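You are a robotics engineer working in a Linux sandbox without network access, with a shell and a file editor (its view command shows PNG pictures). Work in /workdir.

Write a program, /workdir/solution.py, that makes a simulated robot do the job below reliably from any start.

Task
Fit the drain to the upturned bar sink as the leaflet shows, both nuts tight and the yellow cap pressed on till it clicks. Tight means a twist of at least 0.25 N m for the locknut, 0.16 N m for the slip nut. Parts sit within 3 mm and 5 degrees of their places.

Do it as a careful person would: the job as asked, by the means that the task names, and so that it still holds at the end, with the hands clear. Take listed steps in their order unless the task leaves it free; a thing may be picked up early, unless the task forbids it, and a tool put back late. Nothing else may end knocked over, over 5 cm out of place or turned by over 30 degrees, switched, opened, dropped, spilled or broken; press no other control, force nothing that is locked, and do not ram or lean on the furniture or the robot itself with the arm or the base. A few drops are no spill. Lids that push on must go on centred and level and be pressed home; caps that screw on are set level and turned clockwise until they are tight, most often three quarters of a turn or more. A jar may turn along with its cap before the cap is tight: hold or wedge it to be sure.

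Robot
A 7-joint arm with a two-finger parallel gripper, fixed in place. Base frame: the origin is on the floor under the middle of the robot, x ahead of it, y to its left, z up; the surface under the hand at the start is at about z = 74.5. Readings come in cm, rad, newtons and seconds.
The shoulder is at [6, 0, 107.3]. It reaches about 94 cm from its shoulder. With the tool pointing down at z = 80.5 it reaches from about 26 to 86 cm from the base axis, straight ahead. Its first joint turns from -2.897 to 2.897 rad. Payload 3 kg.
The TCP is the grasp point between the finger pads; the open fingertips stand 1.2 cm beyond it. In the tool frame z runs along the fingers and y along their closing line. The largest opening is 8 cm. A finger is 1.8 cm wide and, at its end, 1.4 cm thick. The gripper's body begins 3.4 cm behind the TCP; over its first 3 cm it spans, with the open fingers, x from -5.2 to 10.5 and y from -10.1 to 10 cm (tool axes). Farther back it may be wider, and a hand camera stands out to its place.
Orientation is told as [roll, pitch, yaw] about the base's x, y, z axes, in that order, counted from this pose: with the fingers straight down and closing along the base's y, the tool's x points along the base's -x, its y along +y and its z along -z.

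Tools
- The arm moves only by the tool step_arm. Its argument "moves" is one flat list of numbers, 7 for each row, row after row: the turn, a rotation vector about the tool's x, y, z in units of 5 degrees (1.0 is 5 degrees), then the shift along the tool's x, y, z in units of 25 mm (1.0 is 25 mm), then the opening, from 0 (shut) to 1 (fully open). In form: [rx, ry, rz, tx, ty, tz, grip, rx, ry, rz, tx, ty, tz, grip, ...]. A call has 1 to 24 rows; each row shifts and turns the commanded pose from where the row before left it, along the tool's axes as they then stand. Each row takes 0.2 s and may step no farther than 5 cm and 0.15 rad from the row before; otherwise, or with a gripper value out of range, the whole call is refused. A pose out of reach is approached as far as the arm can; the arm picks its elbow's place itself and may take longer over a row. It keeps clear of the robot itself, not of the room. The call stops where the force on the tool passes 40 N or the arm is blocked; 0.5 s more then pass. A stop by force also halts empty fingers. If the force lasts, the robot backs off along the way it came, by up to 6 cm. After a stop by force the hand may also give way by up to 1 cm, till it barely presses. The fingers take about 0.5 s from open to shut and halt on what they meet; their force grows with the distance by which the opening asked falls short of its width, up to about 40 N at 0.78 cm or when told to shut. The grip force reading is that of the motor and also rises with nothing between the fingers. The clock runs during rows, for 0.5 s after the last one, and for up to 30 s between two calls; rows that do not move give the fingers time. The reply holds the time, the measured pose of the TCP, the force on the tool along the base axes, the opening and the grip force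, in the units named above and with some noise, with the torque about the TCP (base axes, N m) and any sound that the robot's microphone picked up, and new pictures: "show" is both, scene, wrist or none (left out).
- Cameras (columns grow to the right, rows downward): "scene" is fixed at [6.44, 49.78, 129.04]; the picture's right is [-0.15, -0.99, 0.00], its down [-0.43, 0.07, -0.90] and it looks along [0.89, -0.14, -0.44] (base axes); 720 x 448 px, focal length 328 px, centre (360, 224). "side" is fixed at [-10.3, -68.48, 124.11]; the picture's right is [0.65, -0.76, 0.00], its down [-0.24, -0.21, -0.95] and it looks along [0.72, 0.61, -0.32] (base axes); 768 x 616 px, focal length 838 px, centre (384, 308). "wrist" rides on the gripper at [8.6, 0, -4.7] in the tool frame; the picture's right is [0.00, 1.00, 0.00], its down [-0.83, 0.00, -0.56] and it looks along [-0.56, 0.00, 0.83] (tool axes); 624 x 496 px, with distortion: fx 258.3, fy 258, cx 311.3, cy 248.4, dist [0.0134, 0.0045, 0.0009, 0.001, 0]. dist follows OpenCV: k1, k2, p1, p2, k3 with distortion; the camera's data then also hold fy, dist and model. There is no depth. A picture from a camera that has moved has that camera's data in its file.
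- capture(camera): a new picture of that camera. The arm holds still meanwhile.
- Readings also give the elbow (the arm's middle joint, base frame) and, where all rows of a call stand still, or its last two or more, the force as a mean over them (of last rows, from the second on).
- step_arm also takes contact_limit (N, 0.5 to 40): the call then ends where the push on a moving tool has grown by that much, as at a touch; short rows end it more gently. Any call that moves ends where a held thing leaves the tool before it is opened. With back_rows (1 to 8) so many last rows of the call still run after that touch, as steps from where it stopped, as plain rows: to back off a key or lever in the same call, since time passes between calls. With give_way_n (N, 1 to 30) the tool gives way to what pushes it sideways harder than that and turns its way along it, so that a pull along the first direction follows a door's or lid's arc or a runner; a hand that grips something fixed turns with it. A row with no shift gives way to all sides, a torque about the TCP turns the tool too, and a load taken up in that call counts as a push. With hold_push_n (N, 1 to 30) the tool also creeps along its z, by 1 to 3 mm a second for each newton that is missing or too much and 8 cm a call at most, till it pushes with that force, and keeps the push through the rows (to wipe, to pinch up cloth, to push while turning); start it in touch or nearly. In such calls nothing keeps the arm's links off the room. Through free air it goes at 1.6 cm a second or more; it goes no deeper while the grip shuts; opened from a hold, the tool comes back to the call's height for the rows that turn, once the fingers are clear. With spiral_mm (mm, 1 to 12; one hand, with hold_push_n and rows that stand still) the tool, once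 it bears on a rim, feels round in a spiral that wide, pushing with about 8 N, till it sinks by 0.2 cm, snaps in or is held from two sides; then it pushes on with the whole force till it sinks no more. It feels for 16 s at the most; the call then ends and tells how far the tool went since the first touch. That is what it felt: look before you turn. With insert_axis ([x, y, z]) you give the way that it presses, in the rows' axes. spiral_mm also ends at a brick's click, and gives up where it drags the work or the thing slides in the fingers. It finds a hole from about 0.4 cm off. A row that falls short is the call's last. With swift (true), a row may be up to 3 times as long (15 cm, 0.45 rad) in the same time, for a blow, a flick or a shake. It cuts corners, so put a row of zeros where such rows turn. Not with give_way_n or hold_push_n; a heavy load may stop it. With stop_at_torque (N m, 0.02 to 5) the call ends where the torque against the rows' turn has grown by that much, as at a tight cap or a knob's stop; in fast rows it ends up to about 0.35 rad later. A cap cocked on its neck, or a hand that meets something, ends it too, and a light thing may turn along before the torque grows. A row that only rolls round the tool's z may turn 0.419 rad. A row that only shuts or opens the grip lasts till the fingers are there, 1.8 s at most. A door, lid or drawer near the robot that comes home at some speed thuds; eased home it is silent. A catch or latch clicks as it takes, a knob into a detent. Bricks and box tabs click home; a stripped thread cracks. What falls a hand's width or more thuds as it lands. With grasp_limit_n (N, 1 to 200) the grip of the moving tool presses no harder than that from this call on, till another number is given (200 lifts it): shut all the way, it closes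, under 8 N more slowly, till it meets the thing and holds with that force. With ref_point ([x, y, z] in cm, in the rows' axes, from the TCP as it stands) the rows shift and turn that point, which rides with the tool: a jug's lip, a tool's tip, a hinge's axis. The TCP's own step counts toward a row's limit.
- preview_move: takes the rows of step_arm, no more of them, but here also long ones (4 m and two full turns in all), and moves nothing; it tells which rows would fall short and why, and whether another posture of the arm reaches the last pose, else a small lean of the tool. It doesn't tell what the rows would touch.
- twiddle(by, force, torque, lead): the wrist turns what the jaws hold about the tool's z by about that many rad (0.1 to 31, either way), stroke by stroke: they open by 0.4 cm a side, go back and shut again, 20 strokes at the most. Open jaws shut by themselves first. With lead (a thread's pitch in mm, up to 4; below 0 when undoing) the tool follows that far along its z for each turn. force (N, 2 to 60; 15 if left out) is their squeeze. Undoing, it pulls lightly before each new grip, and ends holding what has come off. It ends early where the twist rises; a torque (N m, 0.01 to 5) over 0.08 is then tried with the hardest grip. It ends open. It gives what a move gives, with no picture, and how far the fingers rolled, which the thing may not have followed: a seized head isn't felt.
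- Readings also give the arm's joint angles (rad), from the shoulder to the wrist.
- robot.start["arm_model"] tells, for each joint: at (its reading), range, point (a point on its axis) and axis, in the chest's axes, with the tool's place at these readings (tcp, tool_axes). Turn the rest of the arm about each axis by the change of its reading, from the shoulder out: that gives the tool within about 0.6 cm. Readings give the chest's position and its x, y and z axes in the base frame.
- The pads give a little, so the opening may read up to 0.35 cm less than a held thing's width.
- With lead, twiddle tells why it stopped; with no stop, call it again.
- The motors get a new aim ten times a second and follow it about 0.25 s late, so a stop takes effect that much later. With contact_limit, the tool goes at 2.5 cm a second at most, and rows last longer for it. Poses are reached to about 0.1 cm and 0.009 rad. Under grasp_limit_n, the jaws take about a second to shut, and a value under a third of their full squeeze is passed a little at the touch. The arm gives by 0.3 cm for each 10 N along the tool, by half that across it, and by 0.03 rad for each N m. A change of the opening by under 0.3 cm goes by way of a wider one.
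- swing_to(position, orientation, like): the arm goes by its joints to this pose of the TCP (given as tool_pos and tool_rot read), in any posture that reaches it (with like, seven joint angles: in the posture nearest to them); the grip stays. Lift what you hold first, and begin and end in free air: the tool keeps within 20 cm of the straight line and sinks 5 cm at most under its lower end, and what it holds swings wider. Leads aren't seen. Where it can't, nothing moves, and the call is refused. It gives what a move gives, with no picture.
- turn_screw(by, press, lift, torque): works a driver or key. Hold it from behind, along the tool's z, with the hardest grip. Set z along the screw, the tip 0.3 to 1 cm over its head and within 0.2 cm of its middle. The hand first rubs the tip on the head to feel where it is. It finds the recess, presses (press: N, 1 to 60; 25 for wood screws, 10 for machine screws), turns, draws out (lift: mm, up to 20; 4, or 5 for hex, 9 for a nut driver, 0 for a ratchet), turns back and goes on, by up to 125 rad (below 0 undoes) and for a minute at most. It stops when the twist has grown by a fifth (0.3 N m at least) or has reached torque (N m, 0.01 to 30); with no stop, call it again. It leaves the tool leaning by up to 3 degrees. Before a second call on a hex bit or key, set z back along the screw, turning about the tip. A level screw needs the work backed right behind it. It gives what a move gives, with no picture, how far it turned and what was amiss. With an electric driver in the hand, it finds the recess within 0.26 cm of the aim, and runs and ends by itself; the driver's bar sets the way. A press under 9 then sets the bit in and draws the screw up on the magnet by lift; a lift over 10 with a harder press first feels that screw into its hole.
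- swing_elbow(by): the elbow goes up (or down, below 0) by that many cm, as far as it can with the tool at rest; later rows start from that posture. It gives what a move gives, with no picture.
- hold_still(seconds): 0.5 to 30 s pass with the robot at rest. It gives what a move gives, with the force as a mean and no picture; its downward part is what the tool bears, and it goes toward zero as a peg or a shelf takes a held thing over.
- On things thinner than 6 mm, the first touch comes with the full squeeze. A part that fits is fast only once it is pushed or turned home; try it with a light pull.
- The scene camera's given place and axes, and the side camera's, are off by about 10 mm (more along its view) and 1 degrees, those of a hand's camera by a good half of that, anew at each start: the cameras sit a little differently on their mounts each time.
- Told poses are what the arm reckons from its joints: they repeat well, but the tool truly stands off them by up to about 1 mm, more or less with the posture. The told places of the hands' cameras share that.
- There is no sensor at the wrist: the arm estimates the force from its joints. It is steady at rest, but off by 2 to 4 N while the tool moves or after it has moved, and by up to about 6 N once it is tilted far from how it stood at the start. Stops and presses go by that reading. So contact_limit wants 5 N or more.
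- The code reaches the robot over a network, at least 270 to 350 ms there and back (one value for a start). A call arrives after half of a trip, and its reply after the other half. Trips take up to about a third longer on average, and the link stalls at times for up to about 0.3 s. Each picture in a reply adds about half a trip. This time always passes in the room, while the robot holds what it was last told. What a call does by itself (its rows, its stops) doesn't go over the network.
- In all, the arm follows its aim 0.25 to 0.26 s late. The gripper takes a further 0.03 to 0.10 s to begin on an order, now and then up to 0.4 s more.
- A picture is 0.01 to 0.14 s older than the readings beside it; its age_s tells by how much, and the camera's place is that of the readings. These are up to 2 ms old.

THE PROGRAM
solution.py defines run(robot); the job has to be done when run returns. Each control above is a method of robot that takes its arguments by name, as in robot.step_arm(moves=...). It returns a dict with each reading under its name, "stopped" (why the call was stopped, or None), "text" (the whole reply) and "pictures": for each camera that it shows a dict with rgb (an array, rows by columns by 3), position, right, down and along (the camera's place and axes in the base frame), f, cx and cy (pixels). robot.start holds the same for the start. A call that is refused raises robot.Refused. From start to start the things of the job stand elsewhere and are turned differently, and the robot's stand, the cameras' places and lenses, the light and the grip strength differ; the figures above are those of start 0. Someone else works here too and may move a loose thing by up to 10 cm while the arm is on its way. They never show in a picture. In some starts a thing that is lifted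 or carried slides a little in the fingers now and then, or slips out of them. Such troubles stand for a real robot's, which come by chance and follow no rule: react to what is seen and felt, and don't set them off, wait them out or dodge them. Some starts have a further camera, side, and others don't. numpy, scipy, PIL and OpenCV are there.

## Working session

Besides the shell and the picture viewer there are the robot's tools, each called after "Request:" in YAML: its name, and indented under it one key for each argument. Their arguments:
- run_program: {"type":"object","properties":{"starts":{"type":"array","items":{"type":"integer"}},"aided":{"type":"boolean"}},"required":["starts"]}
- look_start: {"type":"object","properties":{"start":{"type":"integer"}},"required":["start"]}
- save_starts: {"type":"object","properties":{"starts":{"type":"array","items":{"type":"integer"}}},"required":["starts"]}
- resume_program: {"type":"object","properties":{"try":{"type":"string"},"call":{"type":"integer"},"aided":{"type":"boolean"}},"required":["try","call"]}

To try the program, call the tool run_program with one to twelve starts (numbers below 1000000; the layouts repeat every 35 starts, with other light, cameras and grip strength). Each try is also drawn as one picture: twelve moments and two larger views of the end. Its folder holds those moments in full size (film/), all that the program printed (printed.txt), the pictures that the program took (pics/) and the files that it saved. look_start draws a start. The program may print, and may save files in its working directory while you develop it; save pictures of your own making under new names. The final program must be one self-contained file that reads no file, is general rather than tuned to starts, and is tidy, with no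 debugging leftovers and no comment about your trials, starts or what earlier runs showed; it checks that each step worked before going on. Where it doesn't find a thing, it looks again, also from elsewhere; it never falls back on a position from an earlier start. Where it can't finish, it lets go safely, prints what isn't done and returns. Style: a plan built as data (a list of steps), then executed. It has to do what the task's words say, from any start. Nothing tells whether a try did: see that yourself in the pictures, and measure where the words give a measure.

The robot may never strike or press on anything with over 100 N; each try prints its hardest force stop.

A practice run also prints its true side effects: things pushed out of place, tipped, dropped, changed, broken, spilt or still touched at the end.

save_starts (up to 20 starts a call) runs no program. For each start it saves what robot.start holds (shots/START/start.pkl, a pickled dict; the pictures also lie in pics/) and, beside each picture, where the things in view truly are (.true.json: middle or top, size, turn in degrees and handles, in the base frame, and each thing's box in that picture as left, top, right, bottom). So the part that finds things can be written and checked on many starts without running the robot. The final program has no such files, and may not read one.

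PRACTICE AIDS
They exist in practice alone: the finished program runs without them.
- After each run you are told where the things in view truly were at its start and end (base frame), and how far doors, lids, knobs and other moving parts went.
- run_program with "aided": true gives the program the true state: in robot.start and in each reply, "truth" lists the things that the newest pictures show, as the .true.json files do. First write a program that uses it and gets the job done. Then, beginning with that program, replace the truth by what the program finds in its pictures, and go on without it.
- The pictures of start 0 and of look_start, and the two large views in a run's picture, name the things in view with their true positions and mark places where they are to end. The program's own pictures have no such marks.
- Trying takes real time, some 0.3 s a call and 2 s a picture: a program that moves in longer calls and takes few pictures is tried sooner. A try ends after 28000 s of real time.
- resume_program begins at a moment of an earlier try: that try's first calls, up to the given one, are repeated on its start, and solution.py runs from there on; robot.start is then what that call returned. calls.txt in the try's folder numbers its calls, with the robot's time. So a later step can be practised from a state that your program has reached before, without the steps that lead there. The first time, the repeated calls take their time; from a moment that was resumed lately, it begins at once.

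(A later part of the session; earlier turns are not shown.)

```bash
cd /workdir; cat src/j_hand.py
```

```text
# ---------------------------------------------------------------- taking and laying down

WALL = 2.58                              # from the gasket's middle to that of its wall
SLANTS = (0, 12, -12, 24, -24, 36, 48, -36, 60, -48, 72, 84, -60, -72, -84, *range(96, 265, 12))


@dataclass(frozen=True)
class Grasp:
    """A part between the fingers: its pose in the tool's frame has its y along the closing line."""
    tool: Pose
    hold: Pose
    opening: float
    slant: float                         # of the tool against the part's axis, in degrees
    shallow: bool                        # the fingertips stand on what the part lies on
    leeway: float
    cost: float


@dataclass(frozen=True)
class Slide:
    """A part that cannot be taken where it lies is drawn to where it can."""
    tool: Pose
    pull: np.ndarray
    end: Pose


class Hand:
    """Chooses grasps, takes parts up and lays them down."""

    def __init__(self, eye):
        self.eye, self.pilot, self.arm = eye, eye.pilot, eye.arm
        self.gripped = None              # the hold when the fingers shut, or after the part last slid

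    @property
    def room(self):
        return self.pilot.room

    def grasp_at(self, part, pose, yaw, slant, side):
        """The deepest grasp from this direction, or None."""
        pinch = Pose(np.array([0, side, part.pinch]), DOWN @ turn(Y * deg(slant)))
        pinch = pose @ Pose(np.zeros(3), turn(Z * deg(yaw))) @ pinch
        if pinch.axis[2] > -0.3 or not self.pilot.leeway(pinch.back(TIP)):
            return None
        for spare in (0.8,) if side else (2.2, 1.2, 0.7):
            opening = min(8.0, part.width + spare)
            fingers = np.vstack([*finger_points(opening), *finger_points(part.width)])
            for depth in np.arange(part.depth, -0.16, -0.08):
                tool = pinch.back(TIP - depth)
                shallow = part.thin and depth < 0.35
                if self.room.gap(tool(fingers), part) > (-0.06 if shallow else 0.03 if part.thin else 0.1):
                    break
            else:
                continue
            beside = min(1.0, self.room.gap(tool.back(1.0)(fingers), part))
            above = min(self.room.gap(tool.back(d)(hand_points(opening)), part) for d in (2.5, 5))
            body = min(1.5, above, self.room.gap(tool(HAND), part))
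            if body > 0.5:
                leeway = min(4.0, self.pilot.leeway(tool), self.pilot.leeway(tool.back(5)))
                cost = (4 * (part.depth - depth) - beside - body - 0.3 * spare + 3 / max(leeway, 0.1)
                        + 0.12 * norm(rotvec(self.arm.pose.R.T @ tool.R)))
                alike = pose @ Pose(np.zeros(3), turn(Z * deg(60 * round(yaw / 60) if part.flats else yaw)))
                return Grasp(tool, tool.inverse @ alike, opening, slant, shallow, leeway, cost)
        return None

    def best_grasp(self, part, pose, yaws, slants, leeway):
        sides = (-WALL, WALL) if part is GASKET else (0,)
        grasps = filter(None, (self.grasp_at(part, pose, *way) for way in grid(yaws, slants, sides)))
        return min((grasp for grasp in grasps if grasp.leeway > leeway), key=lambda grasp: grasp.cost, default=None)

    def tilt_left(self, part, slant):
        """How near to upright a part that is held at this slant can be laid on flat ground, in degrees."""
        hold = Pose(Z * part.pinch, DOWN @ turn(Y * deg(slant))).back(TIP - min(part.depth, 0.8)).inverse
        for tilt in sorted(range(-180, 180, 12), key=abs):
            tool = Pose(np.zeros(3), DOWN @ turn(Y * deg(slant + tilt)))
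            if tool.axis[2] < -0.1 and tool(HAND)[:, 2].min() > tool(hold(part.hull))[:, 2].min() + 0.6:
                return tilt
        return 180

    def choose(self, part, pose, slants=SLANTS):
        """The best grasp that the arm reaches, straight if it can be; or None."""
        for slant in sorted(slants, key=lambda slant: abs(self.tilt_left(part, slant))):
            grasp = self.best_grasp(part, pose, range(0, 360, 60 if part.flats else 15), [slant], 1.3)
            if grasp:
                return grasp
        if part is GASKET or slants is not SLANTS:
            return None
        by_the_tips = replace(part, pinch=max(part.pinch, part.height - 0.9), depth=0.1, width=2 * part.radius)
        with self.room.supposing(without=[part]):
            return self.best_grasp(by_the_tips, pose, range(0, 360, 10), range(6, 73, 6), 0.7)

    def is_handy(self, part, pose):
        """Whether the part, alone there, can be taken straight even when the tailpiece stands on the drain."""
        with self.room.supposing(without=PARTS, stack=SEATS[CAP].entry):
            return self.choose(part, pose, slants=(0,)) is not None

    def shifts(self, part, pose, ways):
        """Shifts in these directions that take the part, past everything, to where it can be taken; best first."""
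        room, hull, middle = self.room, pose(part.hull), pose(part.middle)
        level = align(pose.axis, Z) @ pose.R if angle(pose.axis, Z) < deg(50) else pose.R
        half_height = ((part.hull - part.middle) @ level[2]).max()
        shifts = np.array([length * way for length in (4, 6, 8, 11) for way in ways])
        cost = (np.linalg.norm(middle + shifts - self.arm.chain.shoulder, axis=1) + np.linalg.norm(shifts, axis=1) / 2
                - np.minimum(room.gaps(middle + shifts + 6 * Z, part), 6))
        ends = []
        for shift in shifts[np.argsort(cost)]:
            swept = hull + np.linspace(0, 1, 11)[:, None, None] * shift
            ground = room.ground(swept[..., :2])
            if (np.ptp(ground[-1]) == 0 and -0.4 < ground[-1, 0] - hull[:, 2].min() < 0.75
                    and ground.max() <= ground[0].max()
                    and min(block.distance(np.vstack(swept[1:])).min() for block in room.obstacles(part)) > 0.3):
                ends.append((shift, np.r_[(middle + shift)[:2], ground[-1, 0] + half_height]))
        for slants in (SLANTS[:3], SLANTS):
            for shift, end in ends:
                with room.supposing(without=PARTS):
                    grasp = self.choose(part, Pose(end - level @ part.middle, level), slants)
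                if grasp:
                    yield shift

    def margin(self, tool, part):
        """What the shut hand has to spare at this pose, with its tips in the part."""
        leeway = self.pilot.leeway(tool) - 0.3
        if leeway < 0:
            return leeway
        return min(leeway, self.room.gap(tool.shifted(Z * 0.8)(hand_points(0)), part), self.room.gap(tool(HAND)))

    def plan_slide(self, part, pose):
        """How to hook a corner of the shut fingertips into the part, or behind it, and draw it along; or None."""
        middle, fingers, hooks = pose(part.middle), np.vstack(finger_points(0)), []
        rolling = abs(pose.axis[2]) < 0.5
        if rolling:
            across = unit(np.cross(Z, pose.axis))
            ways = [across * np.sign(across @ (self.arm.chain.shoulder - middle))]
            point = middle - ways[0] * part.radius - Z * 0.4
        else:
            ways = [turn(Z * deg(way))[:, 0] for way in range(0, 360, 15)]
            point = np.r_[middle[:2], max(middle[2] + part.height / 2 - 0.6, self.room.ground(middle[:2]))]
        for yaw, slant, roll in np.radians(grid(range(-80, 81, 10), range(0, 61, 6), range(0, 360, 10))):
            attitude = turn(Z * (self.arm.chain.bearing(point) + yaw)) @ DOWN @ turn(Y * -slant) @ turn(Z * roll)
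            tips = fingers @ attitude.T
            hook = tips[tips[:, 2] < tips[:, 2].min() + 0.05].mean(0)
            if rolling:                  # what counts is the fingers' flank
                hook += ways[0] * ((tips[tips[:, 2] < hook[2] + 1.0] - hook) @ ways[0]).max()
            tool = Pose(point - hook, attitude)
            margin = self.margin(tool, part)
            if margin > 0.4:
                hooks.append((abs(slant - deg(25)) - margin, tool))
        for shift in self.shifts(part, pose, ways) if hooks else ():
            pull = shift + unit(shift) * max(part.core[0] - 1.0, 0)
            for _, tool in sorted(hooks, key=lambda hook: hook[0])[:200]:
                if all(self.margin(step, part) > 0.4
                       for step in tool.towards(tool.shifted(pull), 2.0) + [tool.shifted(Z * 3)]):
                    return Slide(tool, pull, pose.shifted(shift))
        return None

    def way_to(self, part, pose):
        """The best grasp, or else slide, and the neighbour that has to go first to make room; each may be None."""
        others = {other: place for other, place in self.room.parts.items()
                  if other is not part and not other.thin and norm(place.p - pose.p) < 20}
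        for slants, sliding in (((0,), False), (SLANTS, False), (SLANTS, True)):
            for other in (None, *sorted(others, key=lambda other: norm(others[other].p - pose.p))):
                with self.room.supposing(without=[other]):
                    way = self.plan_slide(part, pose) if sliding else self.choose(part, pose, slants)
                if way and (not other or self.choose(other, others[other], slants)):
                    return way, other
        return None, None

    def slide(self, part, way):
        arm = self.arm
        self.pilot.travel(way.tool.shifted(Z * 3 + way.pull / 4))
        arm.grip(0, 10)
        arm.settle(way.tool.shifted(Z * 1.2))
        if arm.feel(way.tool.shifted(-Z * 0.1)):
            arm.nudge(-Z * 0.08)
        arm.follow(arm.pose.towards(arm.pose.shifted(way.pull), 0.5), contact_limit=9)
        arm.go(arm.pose.shifted(Z * 4), step=1.5)
        arm.grip(8.0, rest=0)
        self.room.parts[part] = way.end

    def take(self, part, grasp):
        """Go to the part, see that it is still there, grip it and lift it a little."""
        arm = self.arm
        self.pilot.travel(grasp.tool.back(5))
        arm.grip(grasp.opening, rest=1)
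        seen = fit([self.eye.shoot()], part, grasp.tool @ grasp.hold,
                   (0.2, 0.2, 0.04, 0.015, 0.015, 0.03), (8, 5, 3, 2, 2))
        if seen.quality < 0.4:
            raise Setback(f"the {part.name} is no longer where it was seen")
        goal = grasp.tool.shifted(seen.pose(part.middle) - (grasp.tool @ grasp.hold)(part.middle))
        hold = goal.inverse @ seen.pose
        arm.settle(goal.back(TIP + 0.4 - hold(part.hull)[:, 2].min()))
        self.descend(goal, grasp.shallow)
        hold = arm.pose.inverse @ seen.pose
        if part is GASKET and grasp.shallow:
            arm.nudge(0.05 * goal.axis)
            arm.grip(0.4, part.force, rest=4)
        else:
            arm.grip(0, part.force, rest=5)
        if not part.width - 0.35 < arm.width < part.width + 1.0:
            arm.grip(grasp.opening)
            raise Setback(f"the fingers missed the {part.name}")
        self.gripped = Pose(hold.p * [1, 0, 1] + grasp.hold.p * Y, hold.R)
        arm.held, arm.hold = part, self.gripped
        del self.room.parts[part]

    def descend(self, goal, to_touch):
        """Creep down along the tool, to the goal or to the ground just under it."""
        deepest = goal.back(-0.25 if to_touch else 0)
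        for _ in range(3):
            touched = self.arm.feel(deepest)
            short = (deepest.p - self.arm.pose.p) @ goal.axis
            if to_touch and not touched and short > 0.1:
                self.arm.nudge(-short * goal.axis)
            if not touched or short < 0.2 + 0.25 * to_touch:
                return
        raise Setback("the fingers met something on their way down")

    def lift(self, height=4.0):
        self.arm.go(self.arm.pose.shifted(Z * 0.8), step=0.4)
        self.arm.go(self.arm.pose.shifted(Z * (height - 0.8)), step=1.6)

    def measure(self, view):
        """See how the part now sits in the fingers."""
        arm, part = self.arm, self.arm.held
        guess, spread = view.tool @ self.gripped, (0.2, 0.04, 0.12, 0.01, 0.03, 0.01)
        if part is GASKET:
            spread = (0.3, 0.15, 0.2, 0.1, 0.1, 0.01)
        found = fit([view], part, guess, spread, (8, 5, 3, 2, 2))
        if found.quality < 0.7:
            rough = home_in([view], part, guess, (0.4, 0.05, 0.4, spread[3], 0.2, 0), (10, 7, 5, 3, 2, 1))
            slid = fit([view], part, rough, spread)
            if slid.quality > found.quality + 0.2:
                found, self.gripped = slid, view.tool.inverse @ slid.pose
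        if found.quality < 0.35 or arm.width < part.width - 0.35:
            raise Setback(f"the {part.name} is not in the fingers as it should be")
        arm.hold = view.tool.inverse @ found.pose

    @property
    def slant(self):
        """Of the tool against the held part's axis, in degrees."""
        return math.degrees(math.atan2(self.arm.hold.axis[0], -self.arm.hold.axis[2]))

    def holding_at(self, foot, tilt=0):
        """A tool pose in reach that has the held part there, with little turn of the wrist; or None."""
        attitudes = [turn(Z * deg(yaw)) @ DOWN @ turn(Y * deg(self.slant + tilt)) for yaw in range(0, 360, 15)]
        for attitude in sorted(attitudes, key=lambda attitude: norm(rotvec(self.arm.pose.R.T @ attitude))):
            tool = Pose(foot - attitude @ self.arm.hold.p, attitude)
            if self.room.gap(tool(HAND)) > 0.5 and self.pilot.reaches(tool, tool.shifted(Z * 5)):
                return tool
        return None

    def free_spots(self, part, for_tool=None):
        """Level places near the jig with room round them, the nearest and easiest first."""
        spots = self.room.jig(grid(np.arange(-20, 11, 2.0), np.arange(-28, 29, 2.0), [0]))
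        spots[:, 2] = self.room.ground(spots[:, :2])
        rim = self.room.ground(spots[:, None, :2] + circle(part.radius + 1.5, 0, 0.7)[0][:, :2])
        spots = spots[(rim == spots[:, 2:]).all(1) & (spots[:, 2] < PEG)]
        crowding = np.maximum(8 - self.room.gaps(spots + Z * 8), 0)
        for other, pose in self.room.parts.items():
            crowding += np.maximum(11 - np.linalg.norm(spots - pose(other.middle), axis=1), 0)
        for point in (for_tool.back(d).p for d in (0, 6, 12)) if for_tool else ():
            crowding += np.maximum(14 - np.linalg.norm(spots - point, axis=1), 0)
        reach = np.linalg.norm((spots - self.arm.chain.shoulder)[:, :2], axis=1)
        cost = (np.linalg.norm(spots - self.arm.pose.p, axis=1) + 8 * crowding
                + 3 * np.maximum(reach - 68, 0) + 3 * np.maximum(42 - reach, 0))
        return spots[np.argsort(cost)]

    def lay_down(self, for_tool=None):
        """Lay the held part on a free spot, as upright as the hand allows, and out of that tool pose's way."""
        arm, part = self.arm, self.arm.held
        first, more = self.tilt_left(part, self.slant), -math.copysign(12, self.slant)
        for tilt in (first, first + more, first + 2 * more):
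            lowest = (part.hull @ turn(Y * deg(tilt)).T)[:, 2].min()
            for spot in self.free_spots(part, for_tool)[:40]:
                tool = self.holding_at(spot - Z * lowest, tilt)
                if tool and self.is_handy(part, Pose(spot)):
                    self.pilot.travel(tool.shifted(Z * 4))
                    with suppress(Setback):
                        self.measure(self.eye.shoot())
                    points = np.vstack([arm.hold(part.hull), *finger_points(arm.width)])
                    goal = arm.pose.shifted(Z * (spot[2] - arm.pose(points)[:, 2].min()))
                    arm.go(goal.shifted(Z * 0.8), step=1.5)
                    arm.feel(goal.shifted(-Z * 0.15))
                    return self.let_go()
        raise Failure(f"there is no place to lay the {part.name} down")

    def leaning_place(self, middle):
        """A step close by on which the gasket would lean so that it can be taken deeply."""
        room = self.room
        steps = [(u + 3.9 * math.cos(a), v + 3.9 * math.sin(a), PEG + 0.15)
                 for u, v in PEGS[:1] for a in np.radians(np.arange(30, 211, 5))]
        steps += [(u, v, BOARD) for u in (-14.9, 14.9) for v in range(-28, 29, 2) if abs(v) > 17]
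        steps += [(u, v, BOARD) for u in range(-10, 11, 2) for v in (-32.4, 32.4)]
        places = room.jig(np.array(steps))
        cost = (np.linalg.norm(places - middle, axis=1) + np.abs((places - middle) @ self.arm.pose.R[:, 1]) / 4
                - 3 * np.minimum(room.gaps(places + 5 * Z), 4))
        places = places[np.argsort(cost)]
        for place, *leaning in zip(places, *resting_poses(room, GASKET, places[:, :2], np.eye(3))):
            grasp = norm(place - middle) > 2.0 and self.choose(GASKET, Pose(*leaning), slants=(0,))
            if grasp and not grasp.shallow:
                return place
        return places[0]

    def lean_gasket(self):
        """Shift the barely held gasket onto a step; if it slips on the way, it is looked for there."""
        arm = self.arm
        middle = (arm.pose @ arm.hold).p
        goal = arm.pose.shifted(self.leaning_place(middle) - middle)
        with suppress(Slipped):
            arm.go(arm.pose.shifted(Z * 0.4), step=0.2)
            if norm(goal.p - arm.pose.p) < 4.5:
                arm.go(goal.at_height(arm.pose.p[2]), step=1.0)
                arm.go(goal.shifted(-Z * 0.25), step=0.25)
            else:
                self.lift(2.0)
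                self.pilot.travel(goal.shifted(Z * 2.0))
                arm.feel(goal)
        self.let_go()

    def let_go(self, back=5.0):
        """Open the fingers, and draw them away."""
        arm, part = self.arm, self.arm.held
        self.room.parts[part] = arm.pose @ arm.hold
        arm.grip(1.6 if part is GASKET else min(8.0, arm.width + 1.8), rest=3)
        arm.held = None
        arm.go(arm.pose.back(1.5), step=0.75)
        arm.go(arm.pose.back(back - 1.5), step=2.5)
        arm.grip(8.0, rest=0)
```

```bash
cd /workdir; cat src/k_job.py
```

```text
# ---------------------------------------------------------------- the job

HOPS = ((0, 0), (0, 0), (0.12, 0), (-0.12, 0), (0, 0.12), (0, -0.12), (0.24, 0), (-0.24, 0))
STROKE_STEP = deg(6)
SLIP_NUT_TWIST = 0.16                    # N m


class Job:
    """The steps of the leaflet.  Each checks its result, and raises Setback if it is amiss."""

    def __init__(self, robot):
        self.arm = Arm(robot)
        self.pilot = Pilot(self.arm)
        self.eye = Eye(self.pilot)
        self.scout = Scout(self.eye)
        self.hand = Hand(self.eye)
        self.clicks_before_cap = 0

    @property
    def room(self):
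        return self.pilot.room

    def find_sink(self):
        self.scout.find_sink()

    def find_parts(self):
        self.scout.find_parts()

    def take(self, part, pose):
        """Take the part and return the grasp; or None, after moving it or its neighbour to make that possible."""
        way, neighbour = self.hand.way_to(part, pose)
        if not way:
            raise Setback(f"the {part.name} lies where the hand cannot take it")
        if neighbour:
            grasp = self.hand.choose(neighbour, self.scout.locate(neighbour))
            if grasp:
                self.hand.take(neighbour, grasp)
                self.hand.lift()
                self.hand.lay_down(for_tool=way.tool)
        elif isinstance(way, Slide):
            self.hand.slide(part, way)
        else:
            self.hand.take(part, way)
            return way
        return None

    def bring_near(self, part):
        """Lay a part where it can still be taken straight when the tailpiece stands on the drain."""
        for _ in range(3):
            pose = self.room.parts.get(part) or self.scout.locate(part)
            if self.hand.is_handy(part, pose if pose.axis[2] > 0 else upended(part, pose)):
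                return
            if self.take(part, self.scout.locate(part)):
                self.hand.lift()
                self.hand.lay_down()

    def is_seated(self, part, pose):
        seat = SEATS[part]
        return (norm((pose(part.middle) - self.scout.sink.p)[:2]) < seat.off
                and pose.p[2] < seat.rest + seat.play and angle(pose.axis, Z) < seat.tilt)

    def put_on(self, part):
        """Fetch the part, straighten it out on the way if need be, and set it on the drain."""
        if part in self.scout.fitted:
            self.room.parts[part] = self.scout.sink @ self.scout.fitted.pop(part)
        for _ in range(8):
            pose = self.scout.locate(part)
            if self.is_seated(part, pose):
                return self.note_fitted(part, pose)
            grasp = self.take(part, pose)
            if not grasp:
                continue
            if part is GASKET and grasp.shallow and pose.p[2] < SINK - 1:
                self.hand.lean_gasket()
                continue
            self.hand.lift(4.0 + (self.room.stack - pose.p[2] if self.room.on_axis(pose.p) else 0))
            if grasp.slant:
                self.hand.lay_down()
            else:
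                self.set_on(part)
        raise Setback(f"the {part.name} does not come to sit in its place")

    def note_fitted(self, part, pose):
        del self.room.parts[part]
        self.scout.fitted[part] = self.scout.sink.inverse @ pose
        self.room.stack = max(self.room.stack, pose.p[2] + part.height)

    def aim(self, view, part):
        """The point on the drain's axis, or on top of the part there, that the held part goes onto."""
        view.blank((view.tool @ self.arm.hold)(part.hull))
        sink, under = self.scout.sink_in(view), SEATS[part].on
        if not under:
            return sink(Z * (DRAIN - SINK))
        if SLIP_NUT in self.scout.fitted:
            view.blank((sink @ self.scout.fitted[SLIP_NUT])(SLIP_NUT.hull))
        guess = sink @ self.scout.fitted[under].at_height(SEATS[under].rest - SINK)
        found = fit([view], under, guess, (0.1, 0.1, 0.03, 0.02, 0.02, 0.01), (6, 4, 3, 2, 2))
        if found.quality < 0.3:
            raise Undone(under)
        return found.pose(Z * under.height)

    def set_on(self, part):
        """Line the held part up over the drain, lower it till it sits and let it go."""
        arm, seat = self.arm, SEATS[part]
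        self.clicks_before_cap = arm.clicks
        hover = self.hand.holding_at(self.scout.sink.at_height(seat.entry + 3).p)
        if not hover:
            raise Setback("the hand cannot get over the drain")
        self.pilot.travel(hover)
        for _ in range(4):
            view = self.eye.shoot()
            self.hand.measure(view)
            target, held = self.aim(view, part), view.tool @ arm.hold
            nominal = seat.entry if seat.on else DRAIN
            level = Pose(np.r_[target[:2], nominal], align(held.axis, Z) @ held.R) @ arm.hold.inverse
            if norm(level.p + 3 * Z - view.tool.p) > 0.6 or angle(held.axis, Z) > deg(4):
                arm.settle(level.shifted(3 * Z))
                continue
            if self.lower(part, level):
                self.hand.let_go(back=max(5.0, seat.entry + 4 - arm.pose.p[2]))
                self.room.parts[part] = Pose(np.r_[target[:2], seat.rest], (level @ arm.hold).R)
                return
            arm.go(level.shifted(3 * Z), step=1.0)
        raise Setback(f"the {part.name} does not go on")

    def lower(self, part, level):
        """Lower the held part to where it is let go; if it catches, lift it and try a little to the side."""
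        arm, seat = self.arm, SEATS[part]
        height = level.p[2] + 0.7
        for hop in HOPS:
            tool = level @ Pose(np.r_[hop, 0])
            arm.settle(tool.at_height(height))
            arm.feel(tool.shifted(Z * (seat.let_go - seat.entry - (0 if part is SLIP_NUT else 0.4))))
            if (arm.pose @ arm.hold).p[2] < seat.let_go + seat.play:
                return True
            height = arm.pose.p[2] + 0.5
        return False

    def over_drain(self, height, attitudes):
        """Bring the open hand over the drain, in the first of the attitudes that it can take there."""
        for attitude in sorted(attitudes, key=lambda attitude: norm(rotvec(self.arm.pose.R.T @ attitude))):
            tool = Pose(self.scout.sink.at_height(height).p, attitude)
            if self.pilot.reaches(tool, tool.shifted(Z * 5)):
                self.pilot.travel(tool.at_height(self.room.stack + 4))
                return Pose(self.scout.sink_in(self.eye.shoot()).at_height(height).p, attitude)
        raise Setback("the hand cannot get over the drain")

    def look_again(self, part):
        """The pose of a part that was put on."""
        pose = self.scout.inspect(part, self.scout.sink @ self.scout.fitted[part])
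        if not pose or not self.is_seated(part, pose):
            raise Undone(part)
        self.note_fitted(part, pose)
        return pose

    def push_down(self, part):
        """Push a ring that hangs on the thread down to its seat, with the tips of the open fingers."""
        pose = self.scout.sink @ self.scout.fitted[part]
        for _ in range(4):
            if pose.p[2] < SEATS[part].rest + 0.2 and angle(pose.axis, Z) < deg(4):
                return
            high = math.atan2(pose.axis[1], pose.axis[0])
            tool = self.over_drain(SEATS[part].rest + part.height + TIP,
                                   [turn(Z * (high + deg(a))) @ DOWN for a in (90, -90)])
            hooked = pose(part.hull)[:, 2].max() > SHOULDER + 0.2
            self.arm.grip(4.25 if hooked else 5.05)
            self.arm.settle(tool.at_height(DRAIN + TIP + 0.3))
            if hooked:                   # the opening fingers draw it off the shoulder
                self.arm.feel(tool.at_height(SHOULDER + TIP))
                self.arm.grip(5.2)
            for _ in range(2):
                self.arm.feel(tool.back(-0.1))
            self.arm.go(self.arm.pose.shifted(Z * 0.5))
            self.arm.grip(8.0)
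            self.arm.go(tool.at_height(DRAIN + 4))
            pose = self.look_again(part)
        raise Setback(f"the {part.name} does not go down")

    def tighten_locknut(self):
        """Turn it down by its flats until it resists, and see that it is down."""
        arm, pose = self.arm, self.scout.sink @ self.scout.fitted[LOCKNUT]
        level = align(pose.axis, Z) @ pose.R
        tool = self.over_drain(pose.p[2] + 1.45, [level @ turn(Z * deg(a)) @ DOWN for a in range(0, 360, 60)])
        arm.settle(tool.at_height(DRAIN + TIP))
        self.hand.descend(tool, to_touch=False)
        for _ in range(9):
            reply = arm.read(arm.robot.twiddle(by=math.tau, force=15, torque=0.55, lead=2.0))
            arm.opening = min(8.0, arm.width)
            if "rose to the torque" in reply["text"]:
                break
            middle = tool.at_height(max(arm.pose.p[2], LOCKNUT_HOME + 1.45)).p
            arm.go(Pose(middle, align(arm.pose.axis, -Z) @ arm.pose.R))
        arm.grip(8.0)
        arm.go(arm.pose.at_height(DRAIN + 4), step=2.0)
        pose = self.look_again(LOCKNUT)
        if "rose to the torque" not in reply["text"] or pose.p[2] > LOCKNUT_HOME + 0.2:
            raise Setback("the locknut is not down and tight")

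    def beside_slip_nut(self, heading):
        """The pose in which the fingers hold the slip nut from the side, pointing that way."""
        middle = self.scout.sink.at_height(SEATS[SLIP_NUT].rest + 0.55).p
        return Pose(middle, turn(Z * (heading + math.pi)) @ DOWN @ turn(Y * deg(70))).back(0.5)

    def stroke(self):
        """The longest clockwise arc of poses in which the hand can go round the slip nut."""
        ahead, arcs = self.arm.chain.bearing(self.scout.sink.p), []
        for first in (100, -22):
            arcs.append([])
            for step in range(14):
                pose = self.beside_slip_nut(ahead + deg(first) - step * STROKE_STEP)
                if self.pilot.reaches(pose, pose.back(7)) and self.room.gap(pose(HAND)) > 0.2:
                    arcs[-1].append(pose)
                else:
                    arcs.append([])
        arc = max(arcs, key=len)
        if len(arc) < 5:
            raise Setback("the hand cannot get beside the slip nut")
        return arc

    def rewind(self, arc):
        """Go back with open fingers, and one step into the arc, where the joints' friction has turned.
        True if the arm's posture had to be changed."""
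        arm = self.arm
        arm.grip(6.6, rest=1)
        bend = arm.joints[5]
        arm.follow(arm.aim.towards(arc[0]) + arc[:2], in_touch=True)
        sagging = min(bend, arm.joints[5]) < 0.48       # a low elbow leaves the wrist too straight for the arc
        if sagging:
            arm.read(arm.robot.swing_elbow(by=15))
        if sagging or norm(arm.pose.p - arc[1].p) > 0.15:
            arm.follow(arc[:2])
        return sagging

    def grip_slip_nut(self, force):
        self.arm.grip(0, force, rest=3)
        if abs(self.arm.width - SLIP_NUT.width) > 0.35:
            raise Setback("the fingers missed the slip nut")

    def twists(self, arc):
        """Go along the arc, and yield the torque about the drain at each of its poses."""
        for pose in arc:
            self.arm.follow([pose], in_touch=True)
            yield self.arm.reply["wrist_torque"][2]

    def turn_till_tight(self, arc):
        """Stroke on until the twist, less that of the empty hand, has been too high for too long to be noise,
        and the opening flutters as the pads slip over the nut's ribs."""
        idle, excess, flutters = None, 0.0, 0
        for steps_done in range(0, round(3 * math.tau / STROKE_STEP), len(arc[2:])):
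            if self.rewind(arc) or not idle:
                idle = list(self.twists(arc[2:]))
                self.rewind(arc)
            self.grip_slip_nut(25 + max(0, steps_done / 4 - 20))
            width = self.arm.width
            for twist, zero in zip(self.twists(arc[2:]), idle):
                excess = max(0.0, excess + twist - zero - SLIP_NUT_TWIST)
                flutters = flutters + (abs(self.arm.width - width) > 0.015) if excess else 0
                width = self.arm.width
                if excess > (1.2 if flutters >= 4 else 3.5):
                    return True
        return False

    def tighten_slip_nut(self):
        """Run it down from the side, stroke by stroke; then tighten it, and see that it is down."""
        turns = (self.look_again(SLIP_NUT).p[2] - SLIP_NUT_HOME) / 0.24
        arm, arc = self.arm, self.stroke()
        self.pilot.travel(arc[0].back(7))
        arm.grip(6.6, rest=1)
        try:
            if arm.follow(arm.pose.towards(arc[0], 0.5), contact_limit=9):
                raise Setback("the fingers met something beside the slip nut")
            for _ in range(int(min(turns, 2.8) * math.tau / STROKE_STEP / len(arc[2:]))):
                self.rewind(arc)
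                self.grip_slip_nut(25)
                arm.follow(arc[2:], in_touch=True)
            tight = self.turn_till_tight(arc)
        finally:
            arm.grip(6.6)
            arm.go(arm.pose.back(7), step=2.0)
        arm.grip(8.0, rest=0)
        if self.look_again(SLIP_NUT).p[2] > SLIP_NUT_HOME + 0.17 or not tight:
            raise Setback("the slip nut is not down and tight")

    def press_cap(self):
        """Press on its middle with the shut fingertips until it clicks."""
        arm, top = self.arm, (self.scout.sink @ self.scout.fitted[CAP])(Z * CAP.height)
        if arm.clicks == self.clicks_before_cap:
            tool = self.over_drain(top[2] + TIP, [turn(Z * deg(a)) @ DOWN for a in range(0, 360, 30)])
            tool = Pose(top + Z * TIP, tool.R)
            arm.grip(0, 10)
            arm.settle(tool.back(0.7))
            arm.feel(tool.back(-0.3))
            for _ in range(12):
                if arm.clicks > self.clicks_before_cap or arm.reply["ft_force"][2] > 30:
                    break
                arm.nudge(-Z * 0.1, rest=1)
            arm.go(tool.back(4), step=2.0)
            arm.grip(8.0)
            self.look_again(CAP)
        if arm.clicks == self.clicks_before_cap:
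            raise Setback("the cap did not click")

    def stand_clear(self):
        bearing = self.arm.chain.bearing(self.arm.pose.p)
        heading = turn(Z * bearing)
        self.pilot.travel(Pose(self.arm.chain.shoulder + heading @ [42, 0, 8], heading @ DOWN))

    def recover(self):
        """After a setback: draw the hand out, and lay down what it still holds."""
        arm = self.arm
        if not self.room:
            return
        with suppress(Setback):
            arm.nudge(rest=3)
        if arm.held and arm.width < arm.held.width - 0.35:
            lost = arm.pose @ arm.hold
            spot = lost.p[:2]
            rest = SEATS[arm.held].rest if self.room.on_axis(lost.p) else self.room.ground(spot)
            self.room.parts[arm.held] = Pose(np.r_[spot, rest], align(lost.axis, Z) @ lost.R)
            arm.held = None
        for _ in range(6):
            leaning = self.room.gap(arm.chain.links(arm.joints)) < LINK + 1.5
            if self.room.gap(arm.pose(self.pilot.body())) > 2.0 and not leaning:
                break
            arm.go(arm.pose.shifted(Z * 2) if arm.held or leaning else arm.pose.back(2), step=1.0)
        if arm.held:
            self.hand.lay_down()
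        arm.grip(8.0, rest=0)


PLAN = [
    ("find the sink", Job.find_sink),
    ("find the parts", Job.find_parts),
    ("have the slip nut within reach", Job.bring_near, SLIP_NUT),
    ("have the cap within reach", Job.bring_near, CAP),
    ("put the rubber gasket on", Job.put_on, GASKET),
    ("have the gasket lie flat", Job.push_down, GASKET),
    ("put the friction ring on", Job.put_on, FRICTION_RING),
    ("have the friction ring lie flat", Job.push_down, FRICTION_RING),
    ("put the locknut on", Job.put_on, LOCKNUT),
    ("tighten the locknut", Job.tighten_locknut),
    ("put the flanged washer on", Job.put_on, WASHER),
    ("stand the tailpiece on", Job.put_on, TAILPIECE),
    ("put the slip nut on", Job.put_on, SLIP_NUT),
    ("tighten the slip nut", Job.tighten_slip_nut),
    ("put the cap on", Job.put_on, CAP),
    ("press the cap till it clicks", Job.press_cap),
    ("take the hand clear", Job.stand_clear),
]
TRIES = 8                                # for each step


def run(robot):
    job, step, setbacks = Job(robot), 0, [0] * len(PLAN)
    troubles = (Setback, robot.Refused, ValueError, cv2.error)      # the last two: a picture that makes no sense
    troubled = False
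    try:
        while step < len(PLAN):
            title, action, *arguments = PLAN[step]
            try:
                if troubled:
                    job.recover()
                troubled = False
                action(job, *arguments)
                print("Done:", title)
                step += 1
            except troubles as setback:
                print(f"Setback ({title}): {setback}")
                troubled = True
                setbacks[step] += 1
                if setbacks[step] >= TRIES:
                    raise Failure(str(setback))
                if isinstance(setback, Undone):
                    step = [entry[1:] for entry in PLAN].index((Job.put_on, setback.part))
    except Failure as failure:
        print("Giving up:", failure)
        for ending in (job.recover, job.stand_clear):
            try:
                ending()
            except (Failure, *troubles) as setback:
                print("While letting go:", setback)
        print("Not done:", "; ".join(entry[0] for entry in PLAN[step:]))
```

```bash
cd /workdir; cat src/a_head.py src/b_arm.py src/c_room.py
```

```text
"""Fit the drain to the upturned bar sink, in the order of the leaflet.

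PLAN, at the end, lists the steps, and run() carries them out.  Each step checks its
result; after a setback the hand draws back, looks again and repeats the step.
Everything is found with the wrist camera, by fitting the outlines of the known
shapes to its pictures.  Lengths are in cm, angles in rad, forces in N.
"""
import math
from contextlib import contextmanager, suppress
from dataclasses import dataclass, field, replace

import cv2
import numpy as np
from scipy.optimize import least_squares
from scipy.spatial.transform import Rotation

X, Y, Z = np.eye(3)
DOWN = np.diag([-1.0, 1.0, -1.0])        # the tool's axes with the fingers straight down
deg = math.radians

TABLE = 74.5
BOARD = TABLE + 1.2
PEG = BOARD + 0.8                        # the shoulder of a peg, on which a ring lies
SINK = BOARD + 10.35                     # the sink's bottom, which faces up
BOSS = SINK + 0.45                       # the flat round the drain
SHOULDER = BOSS + 1.85                   # the top of the drain's wider thread
DRAIN = BOSS + 3.58                      # the drain's mouth
TIP = 1.18                               # from the TCP to the fingertips


class Setback(Exception):
    """Something went otherwise than planned; the step may be tried again."""


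class Slipped(Setback):
    """What the fingers held has left them."""


class Undone(Setback):
    """A part that was put on before is no longer in its place."""

    def __init__(self, part):
        super().__init__(f"the {part.name} is no longer in its place")
        self.part = part


class Failure(Exception):
    """The job cannot be finished."""


# ---------------------------------------------------------------- geometry

def norm(v):
    return float(np.linalg.norm(v))


def unit(v):
    return np.asarray(v, float) / max(norm(v), 1e-9)


def turn(vector):
    return cv2.Rodrigues(np.asarray(vector, float))[0]


def rotvec(matrix):
    return Rotation.from_matrix(matrix).as_rotvec()


def angle(a, b):
    return math.acos(np.clip(unit(a) @ unit(b), -1, 1))


def align(a, b):
    """The shortest rotation that takes direction a to direction b."""
    axis = np.cross(a, b)
    return turn(unit(axis if norm(axis) > 1e-6 else np.cross(a, [0.6, 0.8, 0])) * angle(a, b))


def grid(*axes):
    return np.stack(np.meshgrid(*axes, indexing="ij"), -1).reshape(-1, len(axes))


def batches(count, size):
    return np.array_split(np.arange(count), count // size + 1)


@dataclass(frozen=True)
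class Pose:
    p: np.ndarray
    R: np.ndarray = field(default_factory=lambda: np.eye(3))

    def __matmul__(self, other):
        return Pose(self.p + self.R @ other.p, self.R @ other.R)

    def __call__(self, points):
        return np.asarray(points, float) @ self.R.T + self.p

    @property
    def inverse(self):
        return Pose(-self.R.T @ self.p, self.R.T)

    @property
    def axis(self):
        return self.R[:, 2]

    def shifted(self, by):
        return Pose(self.p + by, self.R)

    def at_height(self, z):
        return Pose(np.array([self.p[0], self.p[1], z]), self.R)

    def back(self, distance):
        return self.shifted(-distance * self.axis)

    def turned(self, vector, about):
        rotation = turn(vector)
        return Pose(about + rotation @ (self.p - about), rotation @ self.R)

    def towards(self, other, step=4.5, swing=0.14):
        """Evenly spaced poses from this one (left out) to the other."""
        w = rotvec(self.R.T @ other.R)
        n = max(1, math.ceil(norm(other.p - self.p) / step), math.ceil(norm(w) / swing))
        return [Pose(self.p + (other.p - self.p) * k / n, self.R @ turn(w * k / n))
                for k in range(1, n + 1)]


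# ---------------------------------------------------------------- the arm

STRAIGHT = 0.467                         # the fourth joint's angle with the arm at full stretch
LINK = 5.5                               # the radius of the forearm and the wrist


class Chain:
    """The arm's kinematics, to tell beforehand what it can reach and where its links go."""

    def __init__(self, start):
        model = start["arm_model"]
        chest = Pose(np.array(start["chest position"]), np.array(start["chest axes"]).T)
        self.at = np.array(model["at"])
        self.low, self.high = np.array(model["range"]).T
        self.points = chest(model["point"])
        self.axes = np.array([unit(chest.R @ axis) for axis in model["axis"]])
        self.tool = chest @ Pose(np.array(model["tcp"]), np.array(model["tool_axes"]).T)
        self.shoulder = self.points[0]

    def forward(self, q):
        """The tool's pose, and a point and the direction of each joint's axis."""
        R, t, points, axes = np.eye(3), np.zeros(3), [], []
        for point, axis, change in zip(self.points, self.axes, q - self.at):
            points.append(R @ point + t)
            axes.append(R @ axis)
            R = R @ turn(axis * change)
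            t = points[-1] - R @ point
        return Pose(t, R) @ self.tool, np.array(points), np.array(axes)

    def bearing(self, point):
        return math.atan2(point[1] - self.shoulder[1], point[0] - self.shoulder[0])

    def solve(self, goal, margin=0.1):
        """Joint angles, elbow up, that reach the goal with a margin to the limits; or None."""
        if norm(goal.back(21).p - self.shoulder) > 81:
            return None
        q = np.array([self.bearing(goal.back(15).p), 0.5, 0, 1.6, 0, 1.3, (self.low[6] + self.high[6]) / 2])
        for joint, column in ((4, 2), (5, 2), (6, 0)):
            pose, _, axes = self.forward(q)
            have, want = np.cross(axes[joint], pose.R[:, column]), np.cross(axes[joint], goal.R[:, column])
            q[joint] += math.atan2(np.cross(have, want) @ axes[joint], have @ want)
        low, high = self.low + margin, self.high - margin
        low[3] = STRAIGHT + 0.05
        free = np.array([1, 1, 0.15, 1, 1, 1, 1])
        for _ in range(30):
            q = np.clip(q, low, high)
            pose, points, axes = self.forward(q)
            error = np.r_[goal.p - pose.p, 25 * rotvec(goal.R @ pose.R.T)]
            if norm(error) < 0.1:
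                return q
            jacobian = np.vstack([np.cross(axes, pose.p - points).T, 25 * axes.T]) * free
            step = free * (jacobian.T @ np.linalg.solve(jacobian @ jacobian.T + np.eye(6), error))
            q = q + step * min(1, 0.5 / np.abs(step).max())
        return None

    def links(self, q):
        """Points along the middle of the forearm and the wrist."""
        pose, points, axes = self.forward(q)
        fork = [points[5] + out * axes[5] - back * axes[4] for out, back in ((4, 0), (8, 0), (6.5, 6), (4, 12))]
        return np.vstack([np.linspace(points[3], points[5], 8), fork, [pose.back(d).p for d in (13, 17, 21, 25)]])


def box_points(low, high, spacing=1.4):
    """Points on the faces of a box."""
    points = grid(*(np.linspace(a, b, math.ceil((b - a) / spacing) + 1) for a, b in zip(low, high)))
    return points[(np.isclose(points, low) | np.isclose(points, high)).any(1)]


HAND = np.vstack([box_points((-2.2, -10.1, -5.0), (2.2, 10.1, -3.45)),
                  box_points((-3.2, -10.1, -10.0), (3.2, 10.1, -5.0), 2.0),
                  box_points((-5.2, -2.0, -9.0), (-3.2, 2.0, -4.6)),
                  box_points((7.3, -1.6, -9.0), (10.6, 1.6, -4.6)),
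                  box_points((3.2, -1.2, -11.0), (7.3, 1.2, -7.0))])


def finger_points(width):
    """Points on the two fingers, in the tool's frame: an array of 2 x n x 3."""
    one = np.array([(x, width / 2 + share * thickness, z)
                    for z, thickness in ((TIP, 1.4), (0.3, 1.4), (-0.6, 1.5), (-2.0, 2.1), (-3.4, 2.7))
                    for x in (-0.9, 0, 0.9) for share in (0, 0.5, 1)])
    return np.array([one, one * [1, -1, 1]])


def hand_points(width):
    return np.vstack([HAND, *finger_points(width)])


class Arm:
    """Moves the tool through absolute poses, and keeps the newest readings."""

    def __init__(self, robot):
        self.robot = robot
        self.chain = Chain(robot.start)
        self.opening = 8.0
        self.held = None                 # the part between the fingers
        self.hold = None                 # its pose in the tool's frame
        self.clicks = 0
        self.read(robot.start)

    def read(self, reply):
        self.reply = reply
        self.pose = Pose(np.array(reply["tool_pos"], float),
                         Rotation.from_euler("xyz", reply["tool_rot"]).as_matrix() @ DOWN)
        self.aim = self.pose             # the commanded pose, which in touch is not the measured one
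        self.joints = np.array(reply["joint angles"])
        self.width = reply["width"]
        self.clicks += any(line.startswith("heard") and ("snap" in line or "click" in line)
                           for line in reply["text"].splitlines())
        return reply

    def follow(self, path, rest=0, all_the_way=True, in_touch=False, **options):
        """Step through the poses, from the measured pose or, in touch, from the commanded one.
        True if a contact limit, given in the options, ended it."""
        path = list(path) + [path[-1]] * rest
        while path:
            moves, before = [], self.aim if in_touch else self.pose
            path = before.towards(path[0], 4.9, 0.148) + path[1:]
            for pose in path[:24]:
                moves += [*rotvec(before.R.T @ pose.R) / deg(5),
                          *before.R.T @ (pose.p - before.p) / 2.5, self.opening / 8]
                before = pose
            path = path[24:]
            why = self.read(self.robot.step_arm(moves=[float(m) for m in moves], **options))["stopped"]
            if why and "contact_limit" in options and "the force on the tool" in why:
                return True
            if why and "left the tool" in why:
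                raise Slipped("the part slipped out of the fingers")
            if why:
                raise Setback("the arm was stopped: " + why)
            if norm(self.pose.p - before.p) > 3.0:
                if all_the_way:
                    raise Setback("the arm fell short")
                break
            self.aim = before
        return False

    def go(self, goal, step=4.5, rest=0):
        self.follow(self.pose.towards(goal, step), rest)

    def settle(self, goal, within=0.04):
        """Go to a pose in free air and trim off what is left of the error."""
        for _ in range(5):
            self.go(goal, step=2.0)
            if norm(self.pose.p - goal.p) < within:
                break

    def feel(self, goal, limit=7.0):
        """Creep to the goal; True if the tool met something on the way."""
        return self.follow(self.pose.towards(goal, step=0.25), contact_limit=limit)

    def nudge(self, by=(0, 0, 0), rest=0, **options):
        return self.follow([self.aim.shifted(np.asarray(by, float))], rest, in_touch=True, **options)

    def grip(self, opening, force=200, rest=2):
        self.opening = opening
        self.nudge(rest=rest, grasp_limit_n=force)


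# ---------------------------------------------------------------- what the hand must keep clear of

@dataclass(frozen=True)
class Block:
    """A box, rounded about its own z axis."""
    pose: Pose
    half: tuple
    rounding: float = 0.0

    def distance(self, points):
        d = np.abs((points - self.pose.p) @ self.pose.R) - self.half
        dx, dy = d[:, 0] + self.rounding, d[:, 1] + self.rounding
        side = (np.hypot(np.maximum(dx, 0), np.maximum(dy, 0))
                + np.minimum(np.maximum(dx, dy), 0) - self.rounding)
        return (np.hypot(np.maximum(side, 0), np.maximum(d[:, 2], 0))
                + np.minimum(np.maximum(side, d[:, 2]), 0))


PEGS = ((-7.5, 19.0), (2.0, 19.0))       # in the jig's frame, whose origin is under the drain
BOWL = ((10.5, 5.0), (10.1, 1.2), (9.2, 0.0))     # its half width, up to so far under its bottom


class Room:
    """The table, the jig with the sink, the leaflet and the parts seen so far."""

    def __init__(self, jig):
        self.jig = jig
        self.leaflet = jig @ Pose(-3 * X)    # the frame of LEAFLET; on the safe side until it is measured
        self.stack = DRAIN               # the top of what has been fitted
        self.parts = {}                  # part -> its pose, for those that lie about
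        cells = jig(grid(*[np.arange(-34.95, 35, 0.1)] * 2, [TABLE + 0.5]))
        tops = [np.where(block.distance(cells) < 0, block.pose.p[2] + block.half[2], TABLE)
                for block in self.supports()]
        self.heights = np.max(tops, 0).reshape(700, 700)

    @contextmanager
    def supposing(self, without, stack=None):
        """The room as it will be with some parts gone, and with more fitted."""
        before = self.parts, self.stack
        self.parts = {part: pose for part, pose in self.parts.items() if part not in without}
        self.stack = stack or self.stack
        try:
            yield
        finally:
            self.parts, self.stack = before

    def stand(self, u, v, half_u, half_v, top, rounding=0.0):
        middle = Pose(np.array([u, v, (TABLE + top) / 2]))
        return Block(self.jig @ middle, (half_u, half_v, (top - TABLE) / 2), rounding)

    def supports(self):
        return [self.stand(0, 0, 13.5, 31, BOARD), self.stand(0, 0, 13.0, 13.0, BOARD + 1.2),
                *(self.stand(0, 0, half, half, SINK - under, 3.5) for half, under in BOWL),
                self.stand(0, 0, 3.6, 3.6, BOSS, 3.6),
                *(self.stand(u, v, r, r, top, r) for u, v in PEGS for r, top in ((2.6, PEG), (2.17, PEG + 0.15)))]

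    def obstacles(self, but=None):
        leaflet = self.leaflet @ Pose(np.array([30.2, 30.0, 84.8]), turn(deg(30) * Y))
        return [self.stand(0, 0, 2.4, 2.4, min(self.stack, DRAIN + 1.0), 2.4),
                self.stand(0, 0, 1.9, 1.9, self.stack, 1.9), Block(leaflet, (7.0, 29.0, 16.0)),
                *(Block(pose @ Pose(part.middle), (part.radius, part.radius, part.height / 2), part.radius)
                  for part, pose in self.parts.items() if part is not but)]

    def ground(self, spots):
        """The height of what would carry a thing at each of these places (x, y)."""
        cells = ((spots - self.jig.p[:2]) @ self.jig.R[:2, :2] + 35) / 0.1
        return self.heights[tuple(np.moveaxis(np.clip(cells, 0, 699).astype(int), -1, 0))]

    def gaps(self, points, but=None):
        """How far each point is from everything but that part."""
        blocks = self.supports() + self.obstacles(but)
        return np.min([points[:, 2] - TABLE] + [block.distance(points) for block in blocks], 0)

    def gap(self, points, but=None):
        return self.gaps(points, but).min()

    def could_carry(self, points):
        """Whether a thing with these points neither floats nor is sunk, and is no drawing on the leaflet."""
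        gap = np.min([points[:, 2] - TABLE] + [block.distance(points) for block in self.supports()])
        u, v, _ = self.leaflet.inverse(points.mean(0))
        return -1.3 < gap < 2.0 and not (u > 19 and v > 8)

    def on_axis(self, point):
        """Whether a point is over the flat round the drain."""
        return norm((point - self.jig.p)[:2]) < 2.5

    def in_sight(self, eye, points):
        """Which of the points the sink does not hide from the eye."""
        ray = points + np.linspace(0.04, 0.6, 12)[:, None, None] * (eye - points)
        return (ray[..., 2] > self.ground(ray[..., :2]) - 1.5).all(0)
```

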